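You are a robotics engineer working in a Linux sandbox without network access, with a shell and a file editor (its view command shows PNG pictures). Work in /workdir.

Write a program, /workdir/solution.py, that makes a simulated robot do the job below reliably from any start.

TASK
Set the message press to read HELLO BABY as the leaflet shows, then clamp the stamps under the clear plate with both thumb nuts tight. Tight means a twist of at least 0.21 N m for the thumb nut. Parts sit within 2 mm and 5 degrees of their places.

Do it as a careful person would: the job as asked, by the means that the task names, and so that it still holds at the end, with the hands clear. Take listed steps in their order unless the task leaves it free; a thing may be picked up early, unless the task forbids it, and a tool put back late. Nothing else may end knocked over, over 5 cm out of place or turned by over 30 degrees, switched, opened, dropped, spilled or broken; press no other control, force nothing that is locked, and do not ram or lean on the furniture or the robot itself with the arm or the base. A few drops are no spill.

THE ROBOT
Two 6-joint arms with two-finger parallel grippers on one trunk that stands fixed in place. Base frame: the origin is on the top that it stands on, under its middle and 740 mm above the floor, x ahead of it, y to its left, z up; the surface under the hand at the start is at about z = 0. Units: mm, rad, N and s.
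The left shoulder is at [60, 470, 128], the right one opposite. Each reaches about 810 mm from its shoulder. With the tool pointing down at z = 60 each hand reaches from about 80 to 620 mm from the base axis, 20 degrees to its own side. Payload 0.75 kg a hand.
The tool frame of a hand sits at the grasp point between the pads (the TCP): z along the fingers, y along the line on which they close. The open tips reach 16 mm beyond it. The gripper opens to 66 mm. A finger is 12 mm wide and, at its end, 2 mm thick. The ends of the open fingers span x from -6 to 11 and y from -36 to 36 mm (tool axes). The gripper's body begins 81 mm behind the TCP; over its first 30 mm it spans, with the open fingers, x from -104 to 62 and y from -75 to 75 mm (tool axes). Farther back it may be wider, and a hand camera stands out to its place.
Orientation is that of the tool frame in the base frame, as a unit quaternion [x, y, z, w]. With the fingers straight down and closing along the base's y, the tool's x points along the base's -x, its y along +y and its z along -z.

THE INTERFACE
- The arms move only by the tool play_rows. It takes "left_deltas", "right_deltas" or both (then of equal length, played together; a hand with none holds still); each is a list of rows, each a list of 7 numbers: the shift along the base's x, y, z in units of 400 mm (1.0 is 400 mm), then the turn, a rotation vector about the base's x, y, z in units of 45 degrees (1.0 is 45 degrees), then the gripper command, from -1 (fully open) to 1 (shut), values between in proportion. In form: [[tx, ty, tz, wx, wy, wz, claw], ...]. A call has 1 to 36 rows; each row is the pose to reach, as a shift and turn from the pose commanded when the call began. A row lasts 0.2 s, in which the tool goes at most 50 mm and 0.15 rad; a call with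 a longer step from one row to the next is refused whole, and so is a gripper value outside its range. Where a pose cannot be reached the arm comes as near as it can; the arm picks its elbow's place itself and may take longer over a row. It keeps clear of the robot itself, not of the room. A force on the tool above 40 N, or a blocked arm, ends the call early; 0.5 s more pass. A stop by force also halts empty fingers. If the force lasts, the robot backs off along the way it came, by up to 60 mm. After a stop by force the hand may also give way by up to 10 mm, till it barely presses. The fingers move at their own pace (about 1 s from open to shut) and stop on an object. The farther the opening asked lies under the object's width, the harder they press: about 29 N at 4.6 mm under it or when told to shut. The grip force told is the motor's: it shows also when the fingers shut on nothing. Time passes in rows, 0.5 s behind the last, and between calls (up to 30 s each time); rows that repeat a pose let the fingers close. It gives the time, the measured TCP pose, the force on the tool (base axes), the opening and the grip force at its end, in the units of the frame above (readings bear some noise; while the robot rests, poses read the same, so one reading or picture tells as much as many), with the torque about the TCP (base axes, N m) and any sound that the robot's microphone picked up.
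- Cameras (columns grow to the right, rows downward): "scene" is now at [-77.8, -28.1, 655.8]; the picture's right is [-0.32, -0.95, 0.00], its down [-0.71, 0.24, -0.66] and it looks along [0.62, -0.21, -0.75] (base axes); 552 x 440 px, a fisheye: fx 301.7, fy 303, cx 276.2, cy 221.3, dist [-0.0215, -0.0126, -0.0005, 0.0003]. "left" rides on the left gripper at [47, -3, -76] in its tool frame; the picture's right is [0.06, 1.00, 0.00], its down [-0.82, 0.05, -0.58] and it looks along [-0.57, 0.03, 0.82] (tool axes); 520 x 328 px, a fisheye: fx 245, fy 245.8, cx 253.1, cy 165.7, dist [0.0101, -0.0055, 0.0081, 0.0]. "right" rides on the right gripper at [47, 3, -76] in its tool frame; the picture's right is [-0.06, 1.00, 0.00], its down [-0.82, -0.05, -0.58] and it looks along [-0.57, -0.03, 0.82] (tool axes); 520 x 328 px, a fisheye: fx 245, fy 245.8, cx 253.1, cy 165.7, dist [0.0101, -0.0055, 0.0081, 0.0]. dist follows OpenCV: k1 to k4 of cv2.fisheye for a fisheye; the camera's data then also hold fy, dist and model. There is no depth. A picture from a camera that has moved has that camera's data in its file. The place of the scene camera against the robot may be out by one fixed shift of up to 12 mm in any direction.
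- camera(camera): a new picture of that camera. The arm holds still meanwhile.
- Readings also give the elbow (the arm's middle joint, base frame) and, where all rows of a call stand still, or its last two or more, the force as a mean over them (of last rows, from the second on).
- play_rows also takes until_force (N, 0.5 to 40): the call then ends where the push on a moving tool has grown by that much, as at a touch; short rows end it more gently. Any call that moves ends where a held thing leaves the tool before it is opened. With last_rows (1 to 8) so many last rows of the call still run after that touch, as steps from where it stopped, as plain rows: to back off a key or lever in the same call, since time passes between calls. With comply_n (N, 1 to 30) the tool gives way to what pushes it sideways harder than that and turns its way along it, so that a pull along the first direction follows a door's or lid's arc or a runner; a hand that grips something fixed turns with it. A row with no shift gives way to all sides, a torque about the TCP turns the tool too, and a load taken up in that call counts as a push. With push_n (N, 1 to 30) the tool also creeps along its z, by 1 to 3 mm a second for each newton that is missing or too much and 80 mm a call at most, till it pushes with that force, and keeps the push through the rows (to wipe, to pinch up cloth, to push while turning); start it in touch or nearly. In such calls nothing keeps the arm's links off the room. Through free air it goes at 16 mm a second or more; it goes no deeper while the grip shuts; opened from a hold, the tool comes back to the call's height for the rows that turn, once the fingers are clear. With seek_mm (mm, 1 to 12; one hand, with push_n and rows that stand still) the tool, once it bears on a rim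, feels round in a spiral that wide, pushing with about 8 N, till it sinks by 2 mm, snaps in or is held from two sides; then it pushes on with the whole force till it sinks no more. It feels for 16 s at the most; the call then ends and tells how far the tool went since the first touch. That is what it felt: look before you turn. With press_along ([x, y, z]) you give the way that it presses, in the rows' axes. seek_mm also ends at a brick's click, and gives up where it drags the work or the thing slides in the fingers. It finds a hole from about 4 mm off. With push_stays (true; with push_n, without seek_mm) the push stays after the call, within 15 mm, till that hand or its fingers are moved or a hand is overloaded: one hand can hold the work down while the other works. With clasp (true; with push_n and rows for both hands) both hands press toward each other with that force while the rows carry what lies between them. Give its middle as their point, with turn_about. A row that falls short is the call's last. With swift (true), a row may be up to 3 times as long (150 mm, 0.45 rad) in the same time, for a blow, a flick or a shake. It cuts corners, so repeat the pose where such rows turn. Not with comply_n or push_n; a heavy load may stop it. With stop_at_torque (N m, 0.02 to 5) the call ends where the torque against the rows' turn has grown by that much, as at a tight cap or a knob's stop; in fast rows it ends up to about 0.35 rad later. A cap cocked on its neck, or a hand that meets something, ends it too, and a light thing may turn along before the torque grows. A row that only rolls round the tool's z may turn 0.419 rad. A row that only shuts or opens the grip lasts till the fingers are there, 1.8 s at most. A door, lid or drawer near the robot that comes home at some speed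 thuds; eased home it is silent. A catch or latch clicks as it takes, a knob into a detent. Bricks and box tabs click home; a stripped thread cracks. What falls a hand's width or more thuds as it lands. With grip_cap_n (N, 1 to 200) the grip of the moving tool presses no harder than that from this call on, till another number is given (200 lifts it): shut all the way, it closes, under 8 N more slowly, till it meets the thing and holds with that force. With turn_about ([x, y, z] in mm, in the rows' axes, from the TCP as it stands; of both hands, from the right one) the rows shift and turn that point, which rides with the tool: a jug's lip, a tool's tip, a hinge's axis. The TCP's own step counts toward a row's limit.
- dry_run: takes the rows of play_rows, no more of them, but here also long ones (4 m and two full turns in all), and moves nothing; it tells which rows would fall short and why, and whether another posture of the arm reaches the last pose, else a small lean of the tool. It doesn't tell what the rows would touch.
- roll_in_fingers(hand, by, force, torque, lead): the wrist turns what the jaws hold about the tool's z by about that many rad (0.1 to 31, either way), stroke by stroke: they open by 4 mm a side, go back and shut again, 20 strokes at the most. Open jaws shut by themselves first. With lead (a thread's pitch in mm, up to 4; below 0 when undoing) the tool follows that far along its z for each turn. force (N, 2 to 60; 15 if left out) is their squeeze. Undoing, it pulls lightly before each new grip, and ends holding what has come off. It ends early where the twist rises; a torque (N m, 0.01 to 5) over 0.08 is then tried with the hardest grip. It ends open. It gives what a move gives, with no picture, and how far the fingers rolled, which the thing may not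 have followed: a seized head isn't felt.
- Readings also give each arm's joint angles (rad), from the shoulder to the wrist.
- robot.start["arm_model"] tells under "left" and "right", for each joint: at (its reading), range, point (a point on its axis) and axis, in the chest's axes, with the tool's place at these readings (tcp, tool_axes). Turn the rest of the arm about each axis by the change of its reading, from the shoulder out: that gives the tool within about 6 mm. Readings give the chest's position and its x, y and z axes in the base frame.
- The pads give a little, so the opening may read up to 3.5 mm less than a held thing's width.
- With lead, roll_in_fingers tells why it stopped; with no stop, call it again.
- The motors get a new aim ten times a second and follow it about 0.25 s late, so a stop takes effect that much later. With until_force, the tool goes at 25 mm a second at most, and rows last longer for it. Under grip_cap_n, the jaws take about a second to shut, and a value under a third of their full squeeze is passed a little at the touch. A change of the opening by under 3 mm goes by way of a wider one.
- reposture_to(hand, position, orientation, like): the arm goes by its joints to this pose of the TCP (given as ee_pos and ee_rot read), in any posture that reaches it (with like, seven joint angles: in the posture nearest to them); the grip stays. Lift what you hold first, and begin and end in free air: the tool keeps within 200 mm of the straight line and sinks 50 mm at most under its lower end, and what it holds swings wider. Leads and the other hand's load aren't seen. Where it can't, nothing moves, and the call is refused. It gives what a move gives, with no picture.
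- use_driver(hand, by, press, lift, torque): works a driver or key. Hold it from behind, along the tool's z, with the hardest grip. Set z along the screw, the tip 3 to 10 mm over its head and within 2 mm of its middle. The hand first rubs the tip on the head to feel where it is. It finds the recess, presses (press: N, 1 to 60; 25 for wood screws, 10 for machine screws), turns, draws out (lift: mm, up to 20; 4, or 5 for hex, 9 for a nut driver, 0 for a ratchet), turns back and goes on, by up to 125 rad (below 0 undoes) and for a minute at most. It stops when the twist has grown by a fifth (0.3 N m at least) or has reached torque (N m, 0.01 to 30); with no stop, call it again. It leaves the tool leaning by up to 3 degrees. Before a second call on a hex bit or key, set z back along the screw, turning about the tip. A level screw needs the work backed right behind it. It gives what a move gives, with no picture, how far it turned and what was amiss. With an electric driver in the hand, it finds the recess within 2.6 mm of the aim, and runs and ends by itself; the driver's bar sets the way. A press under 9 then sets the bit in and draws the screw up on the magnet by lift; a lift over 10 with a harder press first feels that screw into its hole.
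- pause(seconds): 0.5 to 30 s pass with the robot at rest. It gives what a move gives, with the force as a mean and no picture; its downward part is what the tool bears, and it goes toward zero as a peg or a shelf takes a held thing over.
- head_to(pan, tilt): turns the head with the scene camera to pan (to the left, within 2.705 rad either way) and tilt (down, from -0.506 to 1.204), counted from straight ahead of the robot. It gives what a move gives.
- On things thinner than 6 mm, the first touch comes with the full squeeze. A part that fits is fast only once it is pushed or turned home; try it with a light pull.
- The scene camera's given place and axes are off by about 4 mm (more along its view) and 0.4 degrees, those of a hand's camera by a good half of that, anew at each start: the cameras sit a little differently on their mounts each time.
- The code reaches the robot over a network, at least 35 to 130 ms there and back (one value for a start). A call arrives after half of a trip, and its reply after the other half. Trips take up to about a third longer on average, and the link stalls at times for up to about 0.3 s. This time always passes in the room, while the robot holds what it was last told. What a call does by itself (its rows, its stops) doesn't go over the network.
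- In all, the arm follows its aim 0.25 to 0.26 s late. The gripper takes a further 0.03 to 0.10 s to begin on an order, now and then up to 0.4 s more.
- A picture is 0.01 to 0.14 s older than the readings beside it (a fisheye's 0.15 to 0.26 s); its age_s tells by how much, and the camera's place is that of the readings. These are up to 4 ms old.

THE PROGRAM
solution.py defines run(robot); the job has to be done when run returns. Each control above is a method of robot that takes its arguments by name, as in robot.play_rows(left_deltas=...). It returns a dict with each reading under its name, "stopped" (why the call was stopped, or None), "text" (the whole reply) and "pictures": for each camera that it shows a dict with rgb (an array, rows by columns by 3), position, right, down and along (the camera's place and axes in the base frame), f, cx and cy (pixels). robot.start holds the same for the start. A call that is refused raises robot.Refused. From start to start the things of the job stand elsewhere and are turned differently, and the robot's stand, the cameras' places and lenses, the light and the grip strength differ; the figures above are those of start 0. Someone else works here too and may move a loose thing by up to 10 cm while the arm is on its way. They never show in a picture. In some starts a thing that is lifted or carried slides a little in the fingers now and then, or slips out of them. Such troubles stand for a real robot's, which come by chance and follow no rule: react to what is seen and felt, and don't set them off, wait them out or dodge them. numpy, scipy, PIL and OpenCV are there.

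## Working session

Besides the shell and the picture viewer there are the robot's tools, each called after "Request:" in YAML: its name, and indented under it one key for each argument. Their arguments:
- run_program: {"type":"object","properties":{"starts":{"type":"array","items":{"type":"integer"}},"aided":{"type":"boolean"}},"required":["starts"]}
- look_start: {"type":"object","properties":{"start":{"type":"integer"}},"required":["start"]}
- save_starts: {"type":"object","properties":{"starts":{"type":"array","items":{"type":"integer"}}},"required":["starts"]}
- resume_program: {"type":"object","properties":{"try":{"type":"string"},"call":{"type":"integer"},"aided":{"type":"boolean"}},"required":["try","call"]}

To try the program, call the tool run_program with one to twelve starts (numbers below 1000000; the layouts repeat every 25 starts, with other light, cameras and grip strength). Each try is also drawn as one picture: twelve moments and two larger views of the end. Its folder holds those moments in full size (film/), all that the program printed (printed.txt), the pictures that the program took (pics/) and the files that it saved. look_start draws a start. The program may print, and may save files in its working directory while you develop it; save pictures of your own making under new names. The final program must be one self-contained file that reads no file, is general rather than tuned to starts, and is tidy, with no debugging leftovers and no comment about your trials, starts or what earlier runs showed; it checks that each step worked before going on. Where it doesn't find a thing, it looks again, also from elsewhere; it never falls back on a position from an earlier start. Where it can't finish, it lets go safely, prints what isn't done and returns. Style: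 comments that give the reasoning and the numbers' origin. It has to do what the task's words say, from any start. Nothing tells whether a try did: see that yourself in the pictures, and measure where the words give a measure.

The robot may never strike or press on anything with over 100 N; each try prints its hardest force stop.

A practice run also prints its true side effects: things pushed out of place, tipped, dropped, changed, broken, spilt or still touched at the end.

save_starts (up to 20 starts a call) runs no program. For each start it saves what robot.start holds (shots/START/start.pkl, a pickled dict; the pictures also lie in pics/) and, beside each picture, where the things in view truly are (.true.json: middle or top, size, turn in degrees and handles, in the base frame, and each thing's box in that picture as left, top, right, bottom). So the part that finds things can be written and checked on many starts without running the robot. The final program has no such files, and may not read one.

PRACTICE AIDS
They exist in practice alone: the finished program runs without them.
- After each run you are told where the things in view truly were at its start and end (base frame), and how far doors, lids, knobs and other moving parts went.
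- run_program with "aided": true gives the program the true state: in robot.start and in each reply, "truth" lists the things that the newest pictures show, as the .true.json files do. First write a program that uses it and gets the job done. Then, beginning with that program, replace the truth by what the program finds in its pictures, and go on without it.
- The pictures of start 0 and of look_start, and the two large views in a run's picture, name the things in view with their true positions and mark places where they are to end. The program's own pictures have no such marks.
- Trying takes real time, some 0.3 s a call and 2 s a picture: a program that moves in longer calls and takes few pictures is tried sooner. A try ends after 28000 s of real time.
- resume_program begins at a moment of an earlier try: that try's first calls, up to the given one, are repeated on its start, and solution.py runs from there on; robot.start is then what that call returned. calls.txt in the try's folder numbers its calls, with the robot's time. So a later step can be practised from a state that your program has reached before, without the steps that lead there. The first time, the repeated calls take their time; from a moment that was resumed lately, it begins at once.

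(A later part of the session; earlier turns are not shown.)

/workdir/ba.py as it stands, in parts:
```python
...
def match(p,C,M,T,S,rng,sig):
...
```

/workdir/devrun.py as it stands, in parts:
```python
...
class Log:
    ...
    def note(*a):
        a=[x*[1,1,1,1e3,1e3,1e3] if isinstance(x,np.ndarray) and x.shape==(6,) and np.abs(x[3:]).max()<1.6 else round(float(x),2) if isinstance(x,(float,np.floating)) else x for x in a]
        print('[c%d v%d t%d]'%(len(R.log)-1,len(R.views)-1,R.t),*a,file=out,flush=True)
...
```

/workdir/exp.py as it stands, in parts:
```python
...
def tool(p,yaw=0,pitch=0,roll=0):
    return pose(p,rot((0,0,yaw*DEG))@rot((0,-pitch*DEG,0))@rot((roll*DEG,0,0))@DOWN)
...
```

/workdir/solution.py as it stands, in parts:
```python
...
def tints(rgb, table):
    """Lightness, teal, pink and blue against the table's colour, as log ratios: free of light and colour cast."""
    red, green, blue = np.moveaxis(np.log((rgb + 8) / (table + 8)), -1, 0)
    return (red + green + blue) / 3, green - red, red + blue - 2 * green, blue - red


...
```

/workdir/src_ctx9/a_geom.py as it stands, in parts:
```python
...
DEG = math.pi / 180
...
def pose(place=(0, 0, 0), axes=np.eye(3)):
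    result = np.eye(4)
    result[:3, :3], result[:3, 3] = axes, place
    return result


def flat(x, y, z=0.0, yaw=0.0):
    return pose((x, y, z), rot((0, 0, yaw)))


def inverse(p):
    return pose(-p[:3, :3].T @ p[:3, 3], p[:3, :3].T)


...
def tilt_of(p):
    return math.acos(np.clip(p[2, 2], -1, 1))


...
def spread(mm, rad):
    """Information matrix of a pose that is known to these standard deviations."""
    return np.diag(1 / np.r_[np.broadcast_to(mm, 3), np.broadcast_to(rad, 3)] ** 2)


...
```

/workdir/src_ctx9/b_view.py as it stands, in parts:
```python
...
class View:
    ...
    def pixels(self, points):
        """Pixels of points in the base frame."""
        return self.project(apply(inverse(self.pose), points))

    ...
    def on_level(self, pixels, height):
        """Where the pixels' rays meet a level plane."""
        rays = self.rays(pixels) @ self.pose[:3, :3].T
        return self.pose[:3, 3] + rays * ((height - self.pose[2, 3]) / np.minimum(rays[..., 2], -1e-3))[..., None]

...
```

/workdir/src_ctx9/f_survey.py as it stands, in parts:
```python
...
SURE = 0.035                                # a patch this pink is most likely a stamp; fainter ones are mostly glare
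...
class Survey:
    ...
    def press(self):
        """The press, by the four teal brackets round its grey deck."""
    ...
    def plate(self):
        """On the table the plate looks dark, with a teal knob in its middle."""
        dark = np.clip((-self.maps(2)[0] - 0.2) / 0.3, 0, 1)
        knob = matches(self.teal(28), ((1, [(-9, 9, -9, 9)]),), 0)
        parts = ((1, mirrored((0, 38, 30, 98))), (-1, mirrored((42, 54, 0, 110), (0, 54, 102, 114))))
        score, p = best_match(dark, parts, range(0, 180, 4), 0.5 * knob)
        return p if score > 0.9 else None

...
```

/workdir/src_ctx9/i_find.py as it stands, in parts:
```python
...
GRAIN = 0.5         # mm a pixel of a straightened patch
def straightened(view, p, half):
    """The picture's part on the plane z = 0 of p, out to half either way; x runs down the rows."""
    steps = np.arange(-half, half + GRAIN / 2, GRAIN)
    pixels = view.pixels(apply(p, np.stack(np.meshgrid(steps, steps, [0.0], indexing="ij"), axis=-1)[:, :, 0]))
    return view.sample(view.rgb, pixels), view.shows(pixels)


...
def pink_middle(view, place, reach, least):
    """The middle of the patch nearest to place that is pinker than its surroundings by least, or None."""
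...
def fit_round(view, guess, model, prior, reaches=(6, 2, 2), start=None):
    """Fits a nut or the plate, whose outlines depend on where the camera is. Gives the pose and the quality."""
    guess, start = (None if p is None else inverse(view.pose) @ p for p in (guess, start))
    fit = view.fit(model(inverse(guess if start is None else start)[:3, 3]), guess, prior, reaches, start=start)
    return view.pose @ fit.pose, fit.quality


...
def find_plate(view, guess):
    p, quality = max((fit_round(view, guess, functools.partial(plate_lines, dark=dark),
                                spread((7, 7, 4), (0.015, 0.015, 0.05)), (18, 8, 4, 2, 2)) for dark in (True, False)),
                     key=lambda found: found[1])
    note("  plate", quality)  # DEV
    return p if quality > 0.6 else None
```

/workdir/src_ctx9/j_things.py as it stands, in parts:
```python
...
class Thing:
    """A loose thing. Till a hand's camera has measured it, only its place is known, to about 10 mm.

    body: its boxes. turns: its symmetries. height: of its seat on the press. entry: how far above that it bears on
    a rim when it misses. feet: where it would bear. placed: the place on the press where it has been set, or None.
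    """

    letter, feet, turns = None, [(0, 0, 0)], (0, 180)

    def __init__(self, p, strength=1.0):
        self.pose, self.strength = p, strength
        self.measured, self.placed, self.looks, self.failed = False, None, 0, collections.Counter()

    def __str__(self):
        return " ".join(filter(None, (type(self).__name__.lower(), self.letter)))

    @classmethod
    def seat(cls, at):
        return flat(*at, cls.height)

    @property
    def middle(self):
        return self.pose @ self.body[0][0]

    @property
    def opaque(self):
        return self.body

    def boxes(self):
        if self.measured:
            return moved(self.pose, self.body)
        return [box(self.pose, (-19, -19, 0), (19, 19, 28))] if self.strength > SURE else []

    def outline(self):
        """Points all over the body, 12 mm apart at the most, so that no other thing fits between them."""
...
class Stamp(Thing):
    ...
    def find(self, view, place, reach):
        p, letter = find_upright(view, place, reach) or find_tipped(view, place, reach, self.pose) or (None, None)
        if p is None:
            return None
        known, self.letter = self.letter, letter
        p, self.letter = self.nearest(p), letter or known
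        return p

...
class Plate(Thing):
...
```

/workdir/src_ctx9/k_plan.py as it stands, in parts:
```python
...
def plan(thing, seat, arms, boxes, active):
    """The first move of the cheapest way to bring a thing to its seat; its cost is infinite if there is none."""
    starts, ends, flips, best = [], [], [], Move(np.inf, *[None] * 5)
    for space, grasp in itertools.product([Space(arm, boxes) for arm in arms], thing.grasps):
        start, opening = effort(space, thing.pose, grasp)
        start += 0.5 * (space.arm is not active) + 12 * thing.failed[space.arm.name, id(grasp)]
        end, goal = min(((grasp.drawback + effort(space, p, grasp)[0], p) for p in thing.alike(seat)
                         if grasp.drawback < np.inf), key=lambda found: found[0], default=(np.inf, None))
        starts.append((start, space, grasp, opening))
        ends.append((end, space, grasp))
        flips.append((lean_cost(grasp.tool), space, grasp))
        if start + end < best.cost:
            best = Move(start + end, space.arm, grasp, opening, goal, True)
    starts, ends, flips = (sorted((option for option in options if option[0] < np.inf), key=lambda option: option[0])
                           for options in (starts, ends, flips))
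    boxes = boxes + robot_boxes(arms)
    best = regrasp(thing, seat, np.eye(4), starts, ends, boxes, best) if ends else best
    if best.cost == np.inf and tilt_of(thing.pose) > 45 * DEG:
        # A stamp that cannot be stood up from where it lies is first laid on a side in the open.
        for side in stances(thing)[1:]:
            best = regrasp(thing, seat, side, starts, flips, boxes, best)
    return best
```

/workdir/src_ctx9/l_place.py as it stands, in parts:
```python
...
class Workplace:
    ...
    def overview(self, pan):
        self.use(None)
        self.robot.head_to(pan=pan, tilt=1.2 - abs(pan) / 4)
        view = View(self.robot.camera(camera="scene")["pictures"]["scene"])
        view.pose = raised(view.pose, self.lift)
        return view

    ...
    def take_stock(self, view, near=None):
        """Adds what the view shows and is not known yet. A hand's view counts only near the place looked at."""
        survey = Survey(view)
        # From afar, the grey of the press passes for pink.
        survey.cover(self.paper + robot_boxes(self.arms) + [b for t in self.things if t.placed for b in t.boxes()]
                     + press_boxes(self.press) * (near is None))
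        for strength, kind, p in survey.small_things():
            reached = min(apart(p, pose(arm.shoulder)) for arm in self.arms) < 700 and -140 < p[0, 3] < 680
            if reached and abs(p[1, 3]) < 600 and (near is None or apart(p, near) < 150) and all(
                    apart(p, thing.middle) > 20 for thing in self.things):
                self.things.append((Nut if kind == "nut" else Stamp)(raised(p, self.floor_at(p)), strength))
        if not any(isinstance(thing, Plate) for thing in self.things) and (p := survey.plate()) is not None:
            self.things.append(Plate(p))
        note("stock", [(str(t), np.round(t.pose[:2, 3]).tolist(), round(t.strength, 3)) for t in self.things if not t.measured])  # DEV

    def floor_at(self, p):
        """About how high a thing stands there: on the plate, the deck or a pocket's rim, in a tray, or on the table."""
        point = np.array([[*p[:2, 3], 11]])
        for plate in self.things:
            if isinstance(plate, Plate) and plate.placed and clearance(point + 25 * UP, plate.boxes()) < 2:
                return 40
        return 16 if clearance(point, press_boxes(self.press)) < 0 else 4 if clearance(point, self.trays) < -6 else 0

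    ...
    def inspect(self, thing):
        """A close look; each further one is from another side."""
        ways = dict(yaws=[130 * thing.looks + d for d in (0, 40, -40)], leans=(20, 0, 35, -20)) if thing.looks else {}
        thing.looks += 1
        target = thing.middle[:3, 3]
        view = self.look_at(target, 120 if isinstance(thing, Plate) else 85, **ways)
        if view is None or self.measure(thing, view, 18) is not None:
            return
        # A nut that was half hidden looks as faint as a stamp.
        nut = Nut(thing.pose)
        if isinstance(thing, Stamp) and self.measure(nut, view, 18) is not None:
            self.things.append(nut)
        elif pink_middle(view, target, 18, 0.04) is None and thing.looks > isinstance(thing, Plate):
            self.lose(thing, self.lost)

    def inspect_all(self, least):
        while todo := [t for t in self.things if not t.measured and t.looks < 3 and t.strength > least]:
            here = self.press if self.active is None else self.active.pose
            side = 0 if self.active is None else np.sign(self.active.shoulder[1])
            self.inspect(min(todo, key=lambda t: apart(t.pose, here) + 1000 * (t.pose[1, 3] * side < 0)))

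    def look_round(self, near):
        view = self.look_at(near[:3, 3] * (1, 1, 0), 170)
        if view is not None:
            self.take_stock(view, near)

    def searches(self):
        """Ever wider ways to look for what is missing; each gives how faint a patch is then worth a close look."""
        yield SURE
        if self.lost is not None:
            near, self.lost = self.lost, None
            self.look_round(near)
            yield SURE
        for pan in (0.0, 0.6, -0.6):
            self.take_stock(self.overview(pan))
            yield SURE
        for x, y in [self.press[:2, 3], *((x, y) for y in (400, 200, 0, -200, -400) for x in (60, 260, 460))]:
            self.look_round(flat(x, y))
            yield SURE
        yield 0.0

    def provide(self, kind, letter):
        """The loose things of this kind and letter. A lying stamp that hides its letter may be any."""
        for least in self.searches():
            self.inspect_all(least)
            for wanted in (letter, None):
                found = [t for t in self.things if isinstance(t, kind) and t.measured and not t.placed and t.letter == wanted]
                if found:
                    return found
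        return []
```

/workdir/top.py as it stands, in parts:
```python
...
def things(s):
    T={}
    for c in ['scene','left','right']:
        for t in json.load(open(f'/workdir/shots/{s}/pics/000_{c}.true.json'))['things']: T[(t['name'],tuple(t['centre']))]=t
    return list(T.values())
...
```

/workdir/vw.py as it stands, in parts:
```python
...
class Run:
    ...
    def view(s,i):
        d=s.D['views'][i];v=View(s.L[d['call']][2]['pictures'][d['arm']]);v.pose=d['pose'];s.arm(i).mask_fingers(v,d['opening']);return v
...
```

View /workdir/v/a.png

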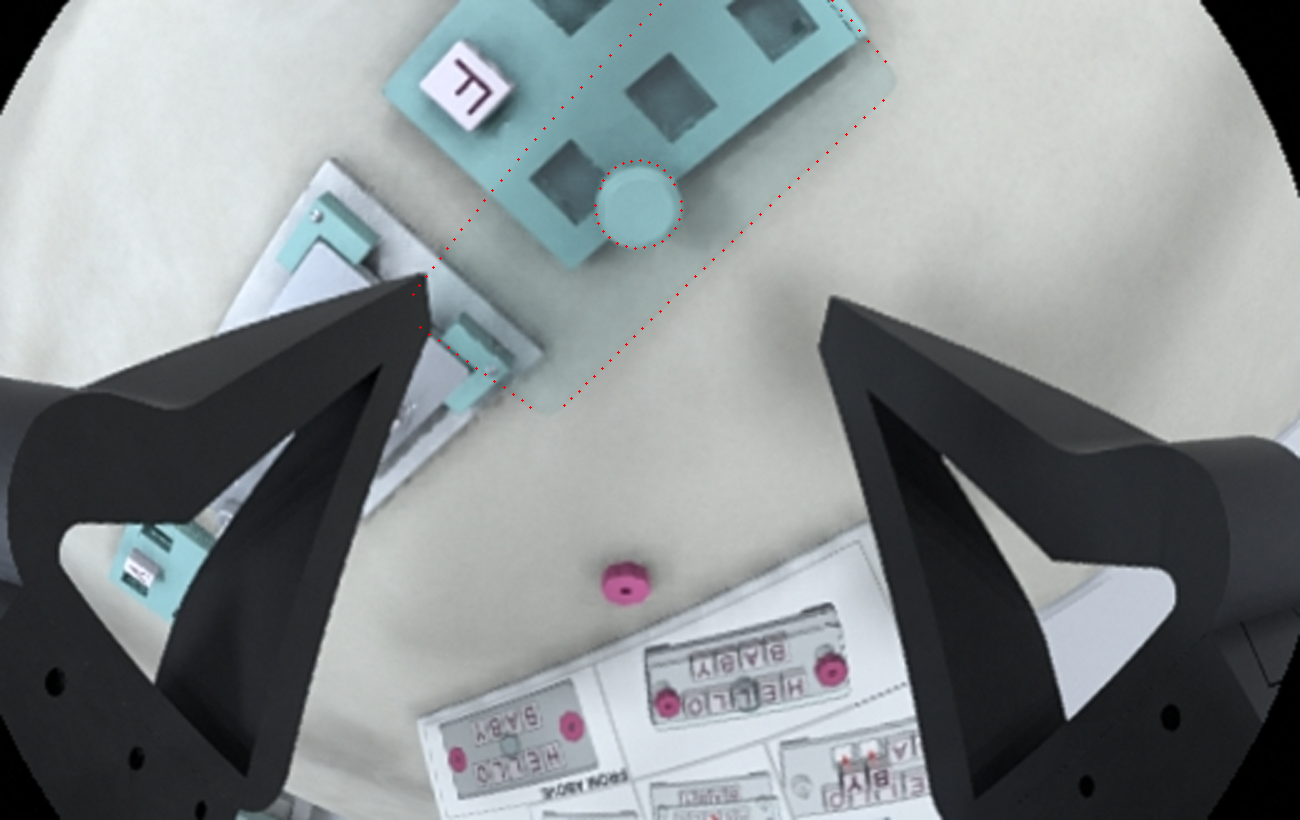

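```bash
cd /workdir && python - <<'E'
import re
def sub(f,a,b):
    s=open(f).read();assert s.count(a)==1,(f,a,s.count(a));open(f,'w').write(s.replace(a,b))
sub('src/i_find.py','''    note("  plate", quality)  # DEV
    return p if quality > 0.6 else None
''','''    note("  plate", quality)  # DEV
    return p if quality > 0.6 else None


def find_knobs(view, place, reach):
    """Pixels of the round teal patches near place that are about as wide as the plate's knob, the clearest first."""
    rgb, shown = straightened(view, pose(place), reach)
    teal = ndimage.minimum_filter((np.log((rgb[..., 1] + 8) / (rgb[..., 0] + 8))) * shown, 30)
    grey = cv2.GaussianBlur(rgb.mean(axis=2), (0, 0), 1.5).astype(np.uint8)
    circles = cv2.HoughCircles(grey, cv2.HOUGH_GRADIENT, 1, 20, param1=14, param2=10, minRadius=22, maxRadius=33)
    least = np.median(np.log((view.rgb[..., 1] + 8) / (view.rgb[..., 0] + 8))) + 0.08
    return [view.pixels(place + (row * GRAIN - reach, column * GRAIN - reach, 0))
            for column, row, _ in ([] if circles is None else circles[0]) if teal[int(row), int(column)] > least]


def find_fallen_plate(view, near):
    """The plate where it does not look dark, as across a tray or the press. There it may lean, too."""
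    guesses = [flat(*view.on_level(knob, height + 31.3)[:2], height, yaw * DEG)
               for knob in find_knobs(view, np.r_[near[:2, 3], 45], 130)[:2] for height in (5, 25) for yaw in range(0, 180, 15)]
    p, quality = max((fit_round(view, guess, plate_lines, spread((2, 2, 5), (0.08, 0.08, 0.08)), (12, 6, 2, 2))
                      for guess in guesses), key=lambda found: found[1], default=(None, 0))
    note("  fallen plate", quality, len(guesses))  # DEV
    return p if quality > 0.55 else None
''')
sub('src/l_place.py','''        if not any(isinstance(thing, Plate) for thing in self.things) and (p := survey.plate()) is not None:
            self.things.append(Plate(p))
''','''        if not any(isinstance(thing, Plate) for thing in self.things):
            p = survey.plate()
            if p is None and near is not None:
                p = find_fallen_plate(view, near)
            self.things += [] if p is None else [Plate(p)]
''')
sub('src/l_place.py','''        elif pink_middle(view, target, 18, 0.04) is None and thing.looks > isinstance(thing, Plate):
''','''        elif thing.looks > 1 if isinstance(thing, Plate) else pink_middle(view, target, 18, 0.04) is None:
''')
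sub('src/l_place.py','''        yield SURE
        if self.lost is not None:
            near, self.lost = self.lost, None
            self.look_round(near)
            yield SURE
        for pan in (0.0, 0.6, -0.6):
            self.take_stock(self.overview(pan))
            yield SURE
''','''        if self.lost is not None:
            near, self.lost = self.lost, None
            self.look_round(near)
        yield SURE
        for pan in (0.0, 0.6, -0.6):
            self.take_stock(self.overview(pan))
            yield SURE
        # The letter of a lying stamp was read at a slant, and may be another.
        for thing in self.things:
            if thing.lying:
                thing.letter, thing.doubted = None, True
        yield SURE
''')
sub('src/l_place.py','''        """The loose things of this kind and letter. A lying stamp that hides its letter may be any."""
        for least in self.searches():
            self.inspect_all(least)
            for wanted in (letter, None):
                found = [t for t in self.things if isinstance(t, kind) and t.measured and not t.placed and t.letter == wanted]
                if found:
                    return found
        return []
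''','''        """The loose things of this kind and letter, or else the lying stamps that hide theirs.

        One that has fallen onto the press is in the way there, so it goes before all others.
        """
        for least in self.searches():
            self.inspect_all(least)
            loose = [t for t in self.things if isinstance(t, kind) and t.measured and not t.placed and t.letter in (letter, None)]
            if loose:
                return [t for t in loose if self.floor_at(t.middle) > 10] or [t for t in loose if t.letter] or loose
        return []
''')
sub('src/j_things.py','''    letter, feet, turns = None, [(0, 0, 0)], (0, 180)
''','''    letter, doubted, feet, turns = None, False, [(0, 0, 0)], (0, 180)
''')
sub('src/j_things.py','''    @property
    def opaque(self):
''','''    @property
    def lying(self):
        return tilt_of(self.pose) > 45 * DEG

    @property
    def opaque(self):
''')
sub('src/j_things.py','''        known, self.letter = self.letter, letter
''','''        if self.doubted and tilt_of(p) > 45 * DEG:
            letter = None
        known, self.letter = self.letter, letter
''')
sub('src/k_plan.py','''best.cost == np.inf and tilt_of(thing.pose) > 45 * DEG:''','''best.cost == np.inf and thing.lying:''')
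E
./build.sh; cat > an55.py <<'E'
from vw import *
import time,re,glob
core.note=lambda *a:print('    ',*a)
for run,i,pl in (('019_start54',152,(327,68)),('019_start50',110,(150,70)),('019_start64',112,(140,78))):
    R=Run(run);v=R.view(i);t=time.time();p=find_fallen_plate(v,flat(*pl));print(run,None if p is None else p[:3,3],time.time()-t)
# false alarms: all look_round views
for run in ('019_start54','019_start51','019_start57'):
    R=Run(run)
    for l in open(f'runs/{run}/notes.txt'):
        m=re.match(r'\[c(\d+) v(\d+) t\d+\] stock',l)
        if m and R.D['views'][int(m[2])]['call']==int(m[1]):
            v=R.view(int(m[2]));tool=v.pose@inverse(R.D['views'][int(m[2])]['mount']);near=tool@pose((-10,0,170))
            p=find_fallen_plate(v,near);print(run,m[2],near[:3,3],None if p is None else p[:3,3])
E
python an55.py
```

```text
       fallen plate 0.6862365169353313 48
019_start54 [328.06  69.61  18.25] 3.601278305053711
       fallen plate 0.7796974945123331 24
019_start50 [144.98  69.01  -2.77] 2.7991230487823486
       fallen plate 0.7972947658814784 48
019_start64 [140.96  80.22  -3.92] 3.773958683013916
       fallen plate 0.17500919800665465 48
019_start54 45 [252.36 210.22   0.66] None
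       fallen plate 0.8408091664032029 48
019_start54 49 [295.73 154.96   0.56] [406.68 112.24  -2.04]
       fallen plate 0 0
019_start54 91 [ 272.95 -163.39    1.32] None
       fallen plate 0 0
019_start54 99 [ 277.32 -176.62   -0.07] None
       fallen plate 0 0
019_start54 109 [ 273.73 -174.39   -0.08] None
       fallen plate 0.6868087107465456 48
019_start54 152 [325.93  67.08   0.52] [328.06  69.62  18.26]
       fallen plate 0 0
019_start54 157 [ 295.98 -136.1    -1.4 ] None
       fallen plate 0 0
019_start54 163 [ 61.53 398.19   0.19] None
       fallen plate 0 0
019_start54 164 [257.6  398.8   -1.85] None
       fallen plate 0 0
019_start54 165 [461.51 401.1    0.07] None
       fallen plate 0 0
019_start54 166 [ 59.51 201.17  -0.58] None
       fallen plate 0.27939458438648834 48
019_start54 167 [258.75 199.45  -0.21] None
       fallen plate 0.37428422411389 48
019_start54 168 [459.56 201.08   0.71] None
       fallen plate 0 0
019_start54 169 [60.69 -1.36 -0.54] None
       fallen plate 0.18575167080021607 48
019_start54 170 [260.02  -2.49   0.36] None
       fallen plate 0 0
019_start54 174 [460.19  -0.06   0.15] None
       fallen plate 0 0
019_start54 175 [  59.27 -198.85    2.12] None
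       fallen plate 0 0
019_start54 177 [ 263.21 -196.01    0.9 ] None
       fallen plate 0 0
019_start54 185 [ 461.59 -200.17   -1.28] None
       fallen plate 0 0
019_start54 188 [  59.81 -398.96    1.89] None
       fallen plate 0.13355394502772608 48
019_start54 190 [ 260.61 -399.31    1.95] None
       fallen plate 0 0
019_start54 191 [ 458.31 -400.3    -2.45] None
       fallen plate 0 0
019_start51 47 [116.62  86.83   0.22] None
       fallen plate 0.171989105263856 24
019_start51 51 [189.58  73.1    0.88] None
       fallen plate 0 0
019_start51 59 [ 306.15 -133.33    1.58] None
       fallen plate 0.16485140785152919 24
019_start51 63 [ 171.59 -235.82   -0.1 ] None
       fallen plate 0.17294797966418277 24
019_start51 111 [ 290.13 -115.46    0.57] None
       fallen plate 0 0
019_start51 121 [ 301.44 -134.24   -1.4 ] None
       fallen plate 0 0
019_start51 128 [ 60.7  398.34  -0.13] None
       fallen plate 0 0
019_start51 129 [258.78 399.26  -2.27] None
       fallen plate 0 0
019_start51 130 [457.02 398.98  -0.84] None
       fallen plate 0 0
019_start51 131 [ 61.14 198.66  -0.21] None
       fallen plate 0.23965783118913148 48
019_start51 132 [258.06 201.58   1.28] None
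       fallen plate 0.8466071905201044 48
019_start51 133 [460.67 199.96  -1.38] [481.98 198.81  -0.65]
       fallen plate 0 0
019_start51 138 [58.86 -0.69  0.34] None
       fallen plate 0.17230464128665518 48
019_start51 139 [260.62   0.55  -0.92] None
       fallen plate 0 0
019_start51 143 [458.54  -0.46  -0.84] None
       fallen plate 0 0
019_start51 144 [  60.29 -199.74    2.57] None
       fallen plate 0 0
019_start51 145 [ 258.74 -202.3    -1.52] None
       fallen plate 0 0
019_start51 151 [ 459.46 -201.06    1.02] None
       fallen plate 0 0
019_start51 153 [  60.22 -398.52    1.07] None
       fallen plate 0.14276315999462671 48
019_start51 154 [ 258.16 -398.77   -2.17] None
       fallen plate 0.11392976577682154 24
019_start51 155 [ 461.68 -399.74    0.13] None
       fallen plate 0.16122215193613476 48
019_start57 103 [424.32 -27.17   4.09] None
       fallen plate 0.6648968834345235 48
019_start57 112 [ 215.68 -239.73    0.17] [ 301.71 -133.81   33.94]
       fallen plate 0.5061213716821986 24
019_start57 137 [ 300.03 -134.76   -1.88] None
       fallen plate 0 0
019_start57 138 [ 59.63 400.7    0.23] None
       fallen plate 0 0
019_start57 139 [261.6  398.77  -0.82] None
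       fallen plate 0 0
019_start57 140 [457.31 400.09  -1.14] None
       fallen plate 0 0
019_start57 141 [ 61.38 198.71   1.18] None
       fallen plate 0.16501171517242808 48
019_start57 142 [258.67 201.4    0.67] None
       fallen plate 0.1737926099445462 48
019_start57 143 [460.21 200.25  -0.68] None
       fallen plate 0 0
019_start57 144 [61.    0.18  0.34] None
       fallen plate 0.10628300708638602 24
019_start57 145 [259.07   0.07  -1.14] None
       fallen plate 0 0
019_start57 147 [459.98   1.    -0.98] None
       fallen plate 0 0
019_start57 148 [  60.88 -199.14    2.07] None
       fallen plate 0.7388745782827872 48
019_start57 149 [ 258.22 -201.39    0.08] [ 301.65 -133.43   33.95]
       fallen plate 0 0
019_start57 150 [ 459.6  -200.53   -2.69] None
       fallen plate 0 0
019_start57 151 [  61.51 -398.42    2.84] None
       fallen plate 0.16603118599703556 48
019_start57 153 [ 261.02 -399.12    1.33] None
       fallen plate 0.12672917494039446 24
019_start57 154 [ 458.23 -400.56   -2.  ] None
```

```bash
cd /workdir && python - <<'E'
def sub(f,a,b):
    s=open(f).read();assert s.count(a)==1,(f,a,s.count(a));open(f,'w').write(s.replace(a,b))
sub('src/i_find.py','''    rgb, shown = straightened(view, pose(place), reach)
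    teal = ndimage.minimum_filter((np.log((rgb[..., 1] + 8) / (rgb[..., 0] + 8))) * shown, 30)
    grey = cv2.GaussianBlur(rgb.mean(axis=2), (0, 0), 1.5).astype(np.uint8)
    circles = cv2.HoughCircles(grey, cv2.HOUGH_GRADIENT, 1, 20, param1=14, param2=10, minRadius=22, maxRadius=33)
    least = np.median(np.log((view.rgb[..., 1] + 8) / (view.rgb[..., 0] + 8))) + 0.08
    return [view.pixels(place + (row * GRAIN - reach, column * GRAIN - reach, 0))
            for column, row, _ in ([] if circles is None else circles[0]) if teal[int(row), int(column)] > least]
''','''    rgb, shown = straightened(view, pose(place), reach)
    teal = ndimage.minimum_filter(tints(rgb, np.median(view.rgb[~view.covered], axis=0))[1] * shown, 30)
    grey = cv2.GaussianBlur(rgb.mean(axis=2), (0, 0), 1.5).astype(np.uint8)
    circles = cv2.HoughCircles(grey, cv2.HOUGH_GRADIENT, 1, 20, param1=14, param2=10, minRadius=22, maxRadius=33)
    return [view.pixels(place + (row * GRAIN - reach, col * GRAIN - reach, 0))
            for col, row, _ in ([] if circles is None else circles[0]) if teal[int(row), int(col)] > 0.08]
''')
sub('src/i_find.py','''    guesses = [flat(*view.on_level(knob, height + 31.3)[:2], height, yaw * DEG)
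               for knob in find_knobs(view, np.r_[near[:2, 3], 45], 130)[:2] for height in (5, 25) for yaw in range(0, 180, 15)]
''','''    knobs = find_knobs(view, np.r_[near[:2, 3], 45], 130)[:2]
    guesses = [flat(*view.on_level(knob, height + 31.3)[:2], height, yaw * DEG)
               for knob in knobs for height in (5, 25) for yaw in range(0, 180, 15)]
''')
sub('src/i_find.py','quality > 0.55 else None\n\n\ndef fit_round' if False else '''len(guesses))  # DEV
    return p if quality > 0.55 else None''','''len(guesses))  # DEV
    return p if quality > 0.5 else None''')
sub('src/l_place.py','''            loose = [t for t in self.things if isinstance(t, kind) and t.measured and not t.placed and t.letter in (letter, None)]
''','''            loose = [t for t in self.things
                     if isinstance(t, kind) and t.measured and not t.placed and t.letter in (letter, None)]
''')
E
./build.sh; python an55.py 2>&1 | grep -B1 -v -E "None|fallen" | head -30; ./final.sh; awk 'length>125' solution.py | wc -l;  awk 'length>120' solution.py | wc -l; python -m pyflakes solution.py 2>&1 | head
```

```text
       fallen plate 0.6862365169353313 48
019_start54 [328.06  69.61  18.25] 3.289431095123291
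       fallen plate 0.7796974945123331 24
019_start50 [144.98  69.01  -2.77] 1.906930685043335
       fallen plate 0.7972947658814784 24
019_start64 [140.96  80.22  -3.92] 2.7267019748687744
--
       fallen plate 0.8408091664032029 48
019_start54 49 [295.73 154.96   0.56] [406.68 112.24  -2.04]
--
       fallen plate 0.6868087107465456 48
019_start54 152 [325.93  67.08   0.52] [328.06  69.62  18.26]
--
       fallen plate 0.8466071905201044 48
019_start51 133 [460.67 199.96  -1.38] [481.98 198.81  -0.65]
--
       fallen plate 0.6648968834345235 48
019_start57 112 [ 215.68 -239.73    0.17] [ 301.71 -133.81   33.94]
       fallen plate 0.5061213716821986 24
019_start57 137 [ 300.03 -134.76   -1.88] [ 300.67 -132.62   32.26]
--
       fallen plate 0.7388745782827872 48
019_start57 149 [ 258.22 -201.39    0.08] [ 301.65 -133.43   33.95]
2033 solution.py
1
9
python3.13: No module named pyflakes
```

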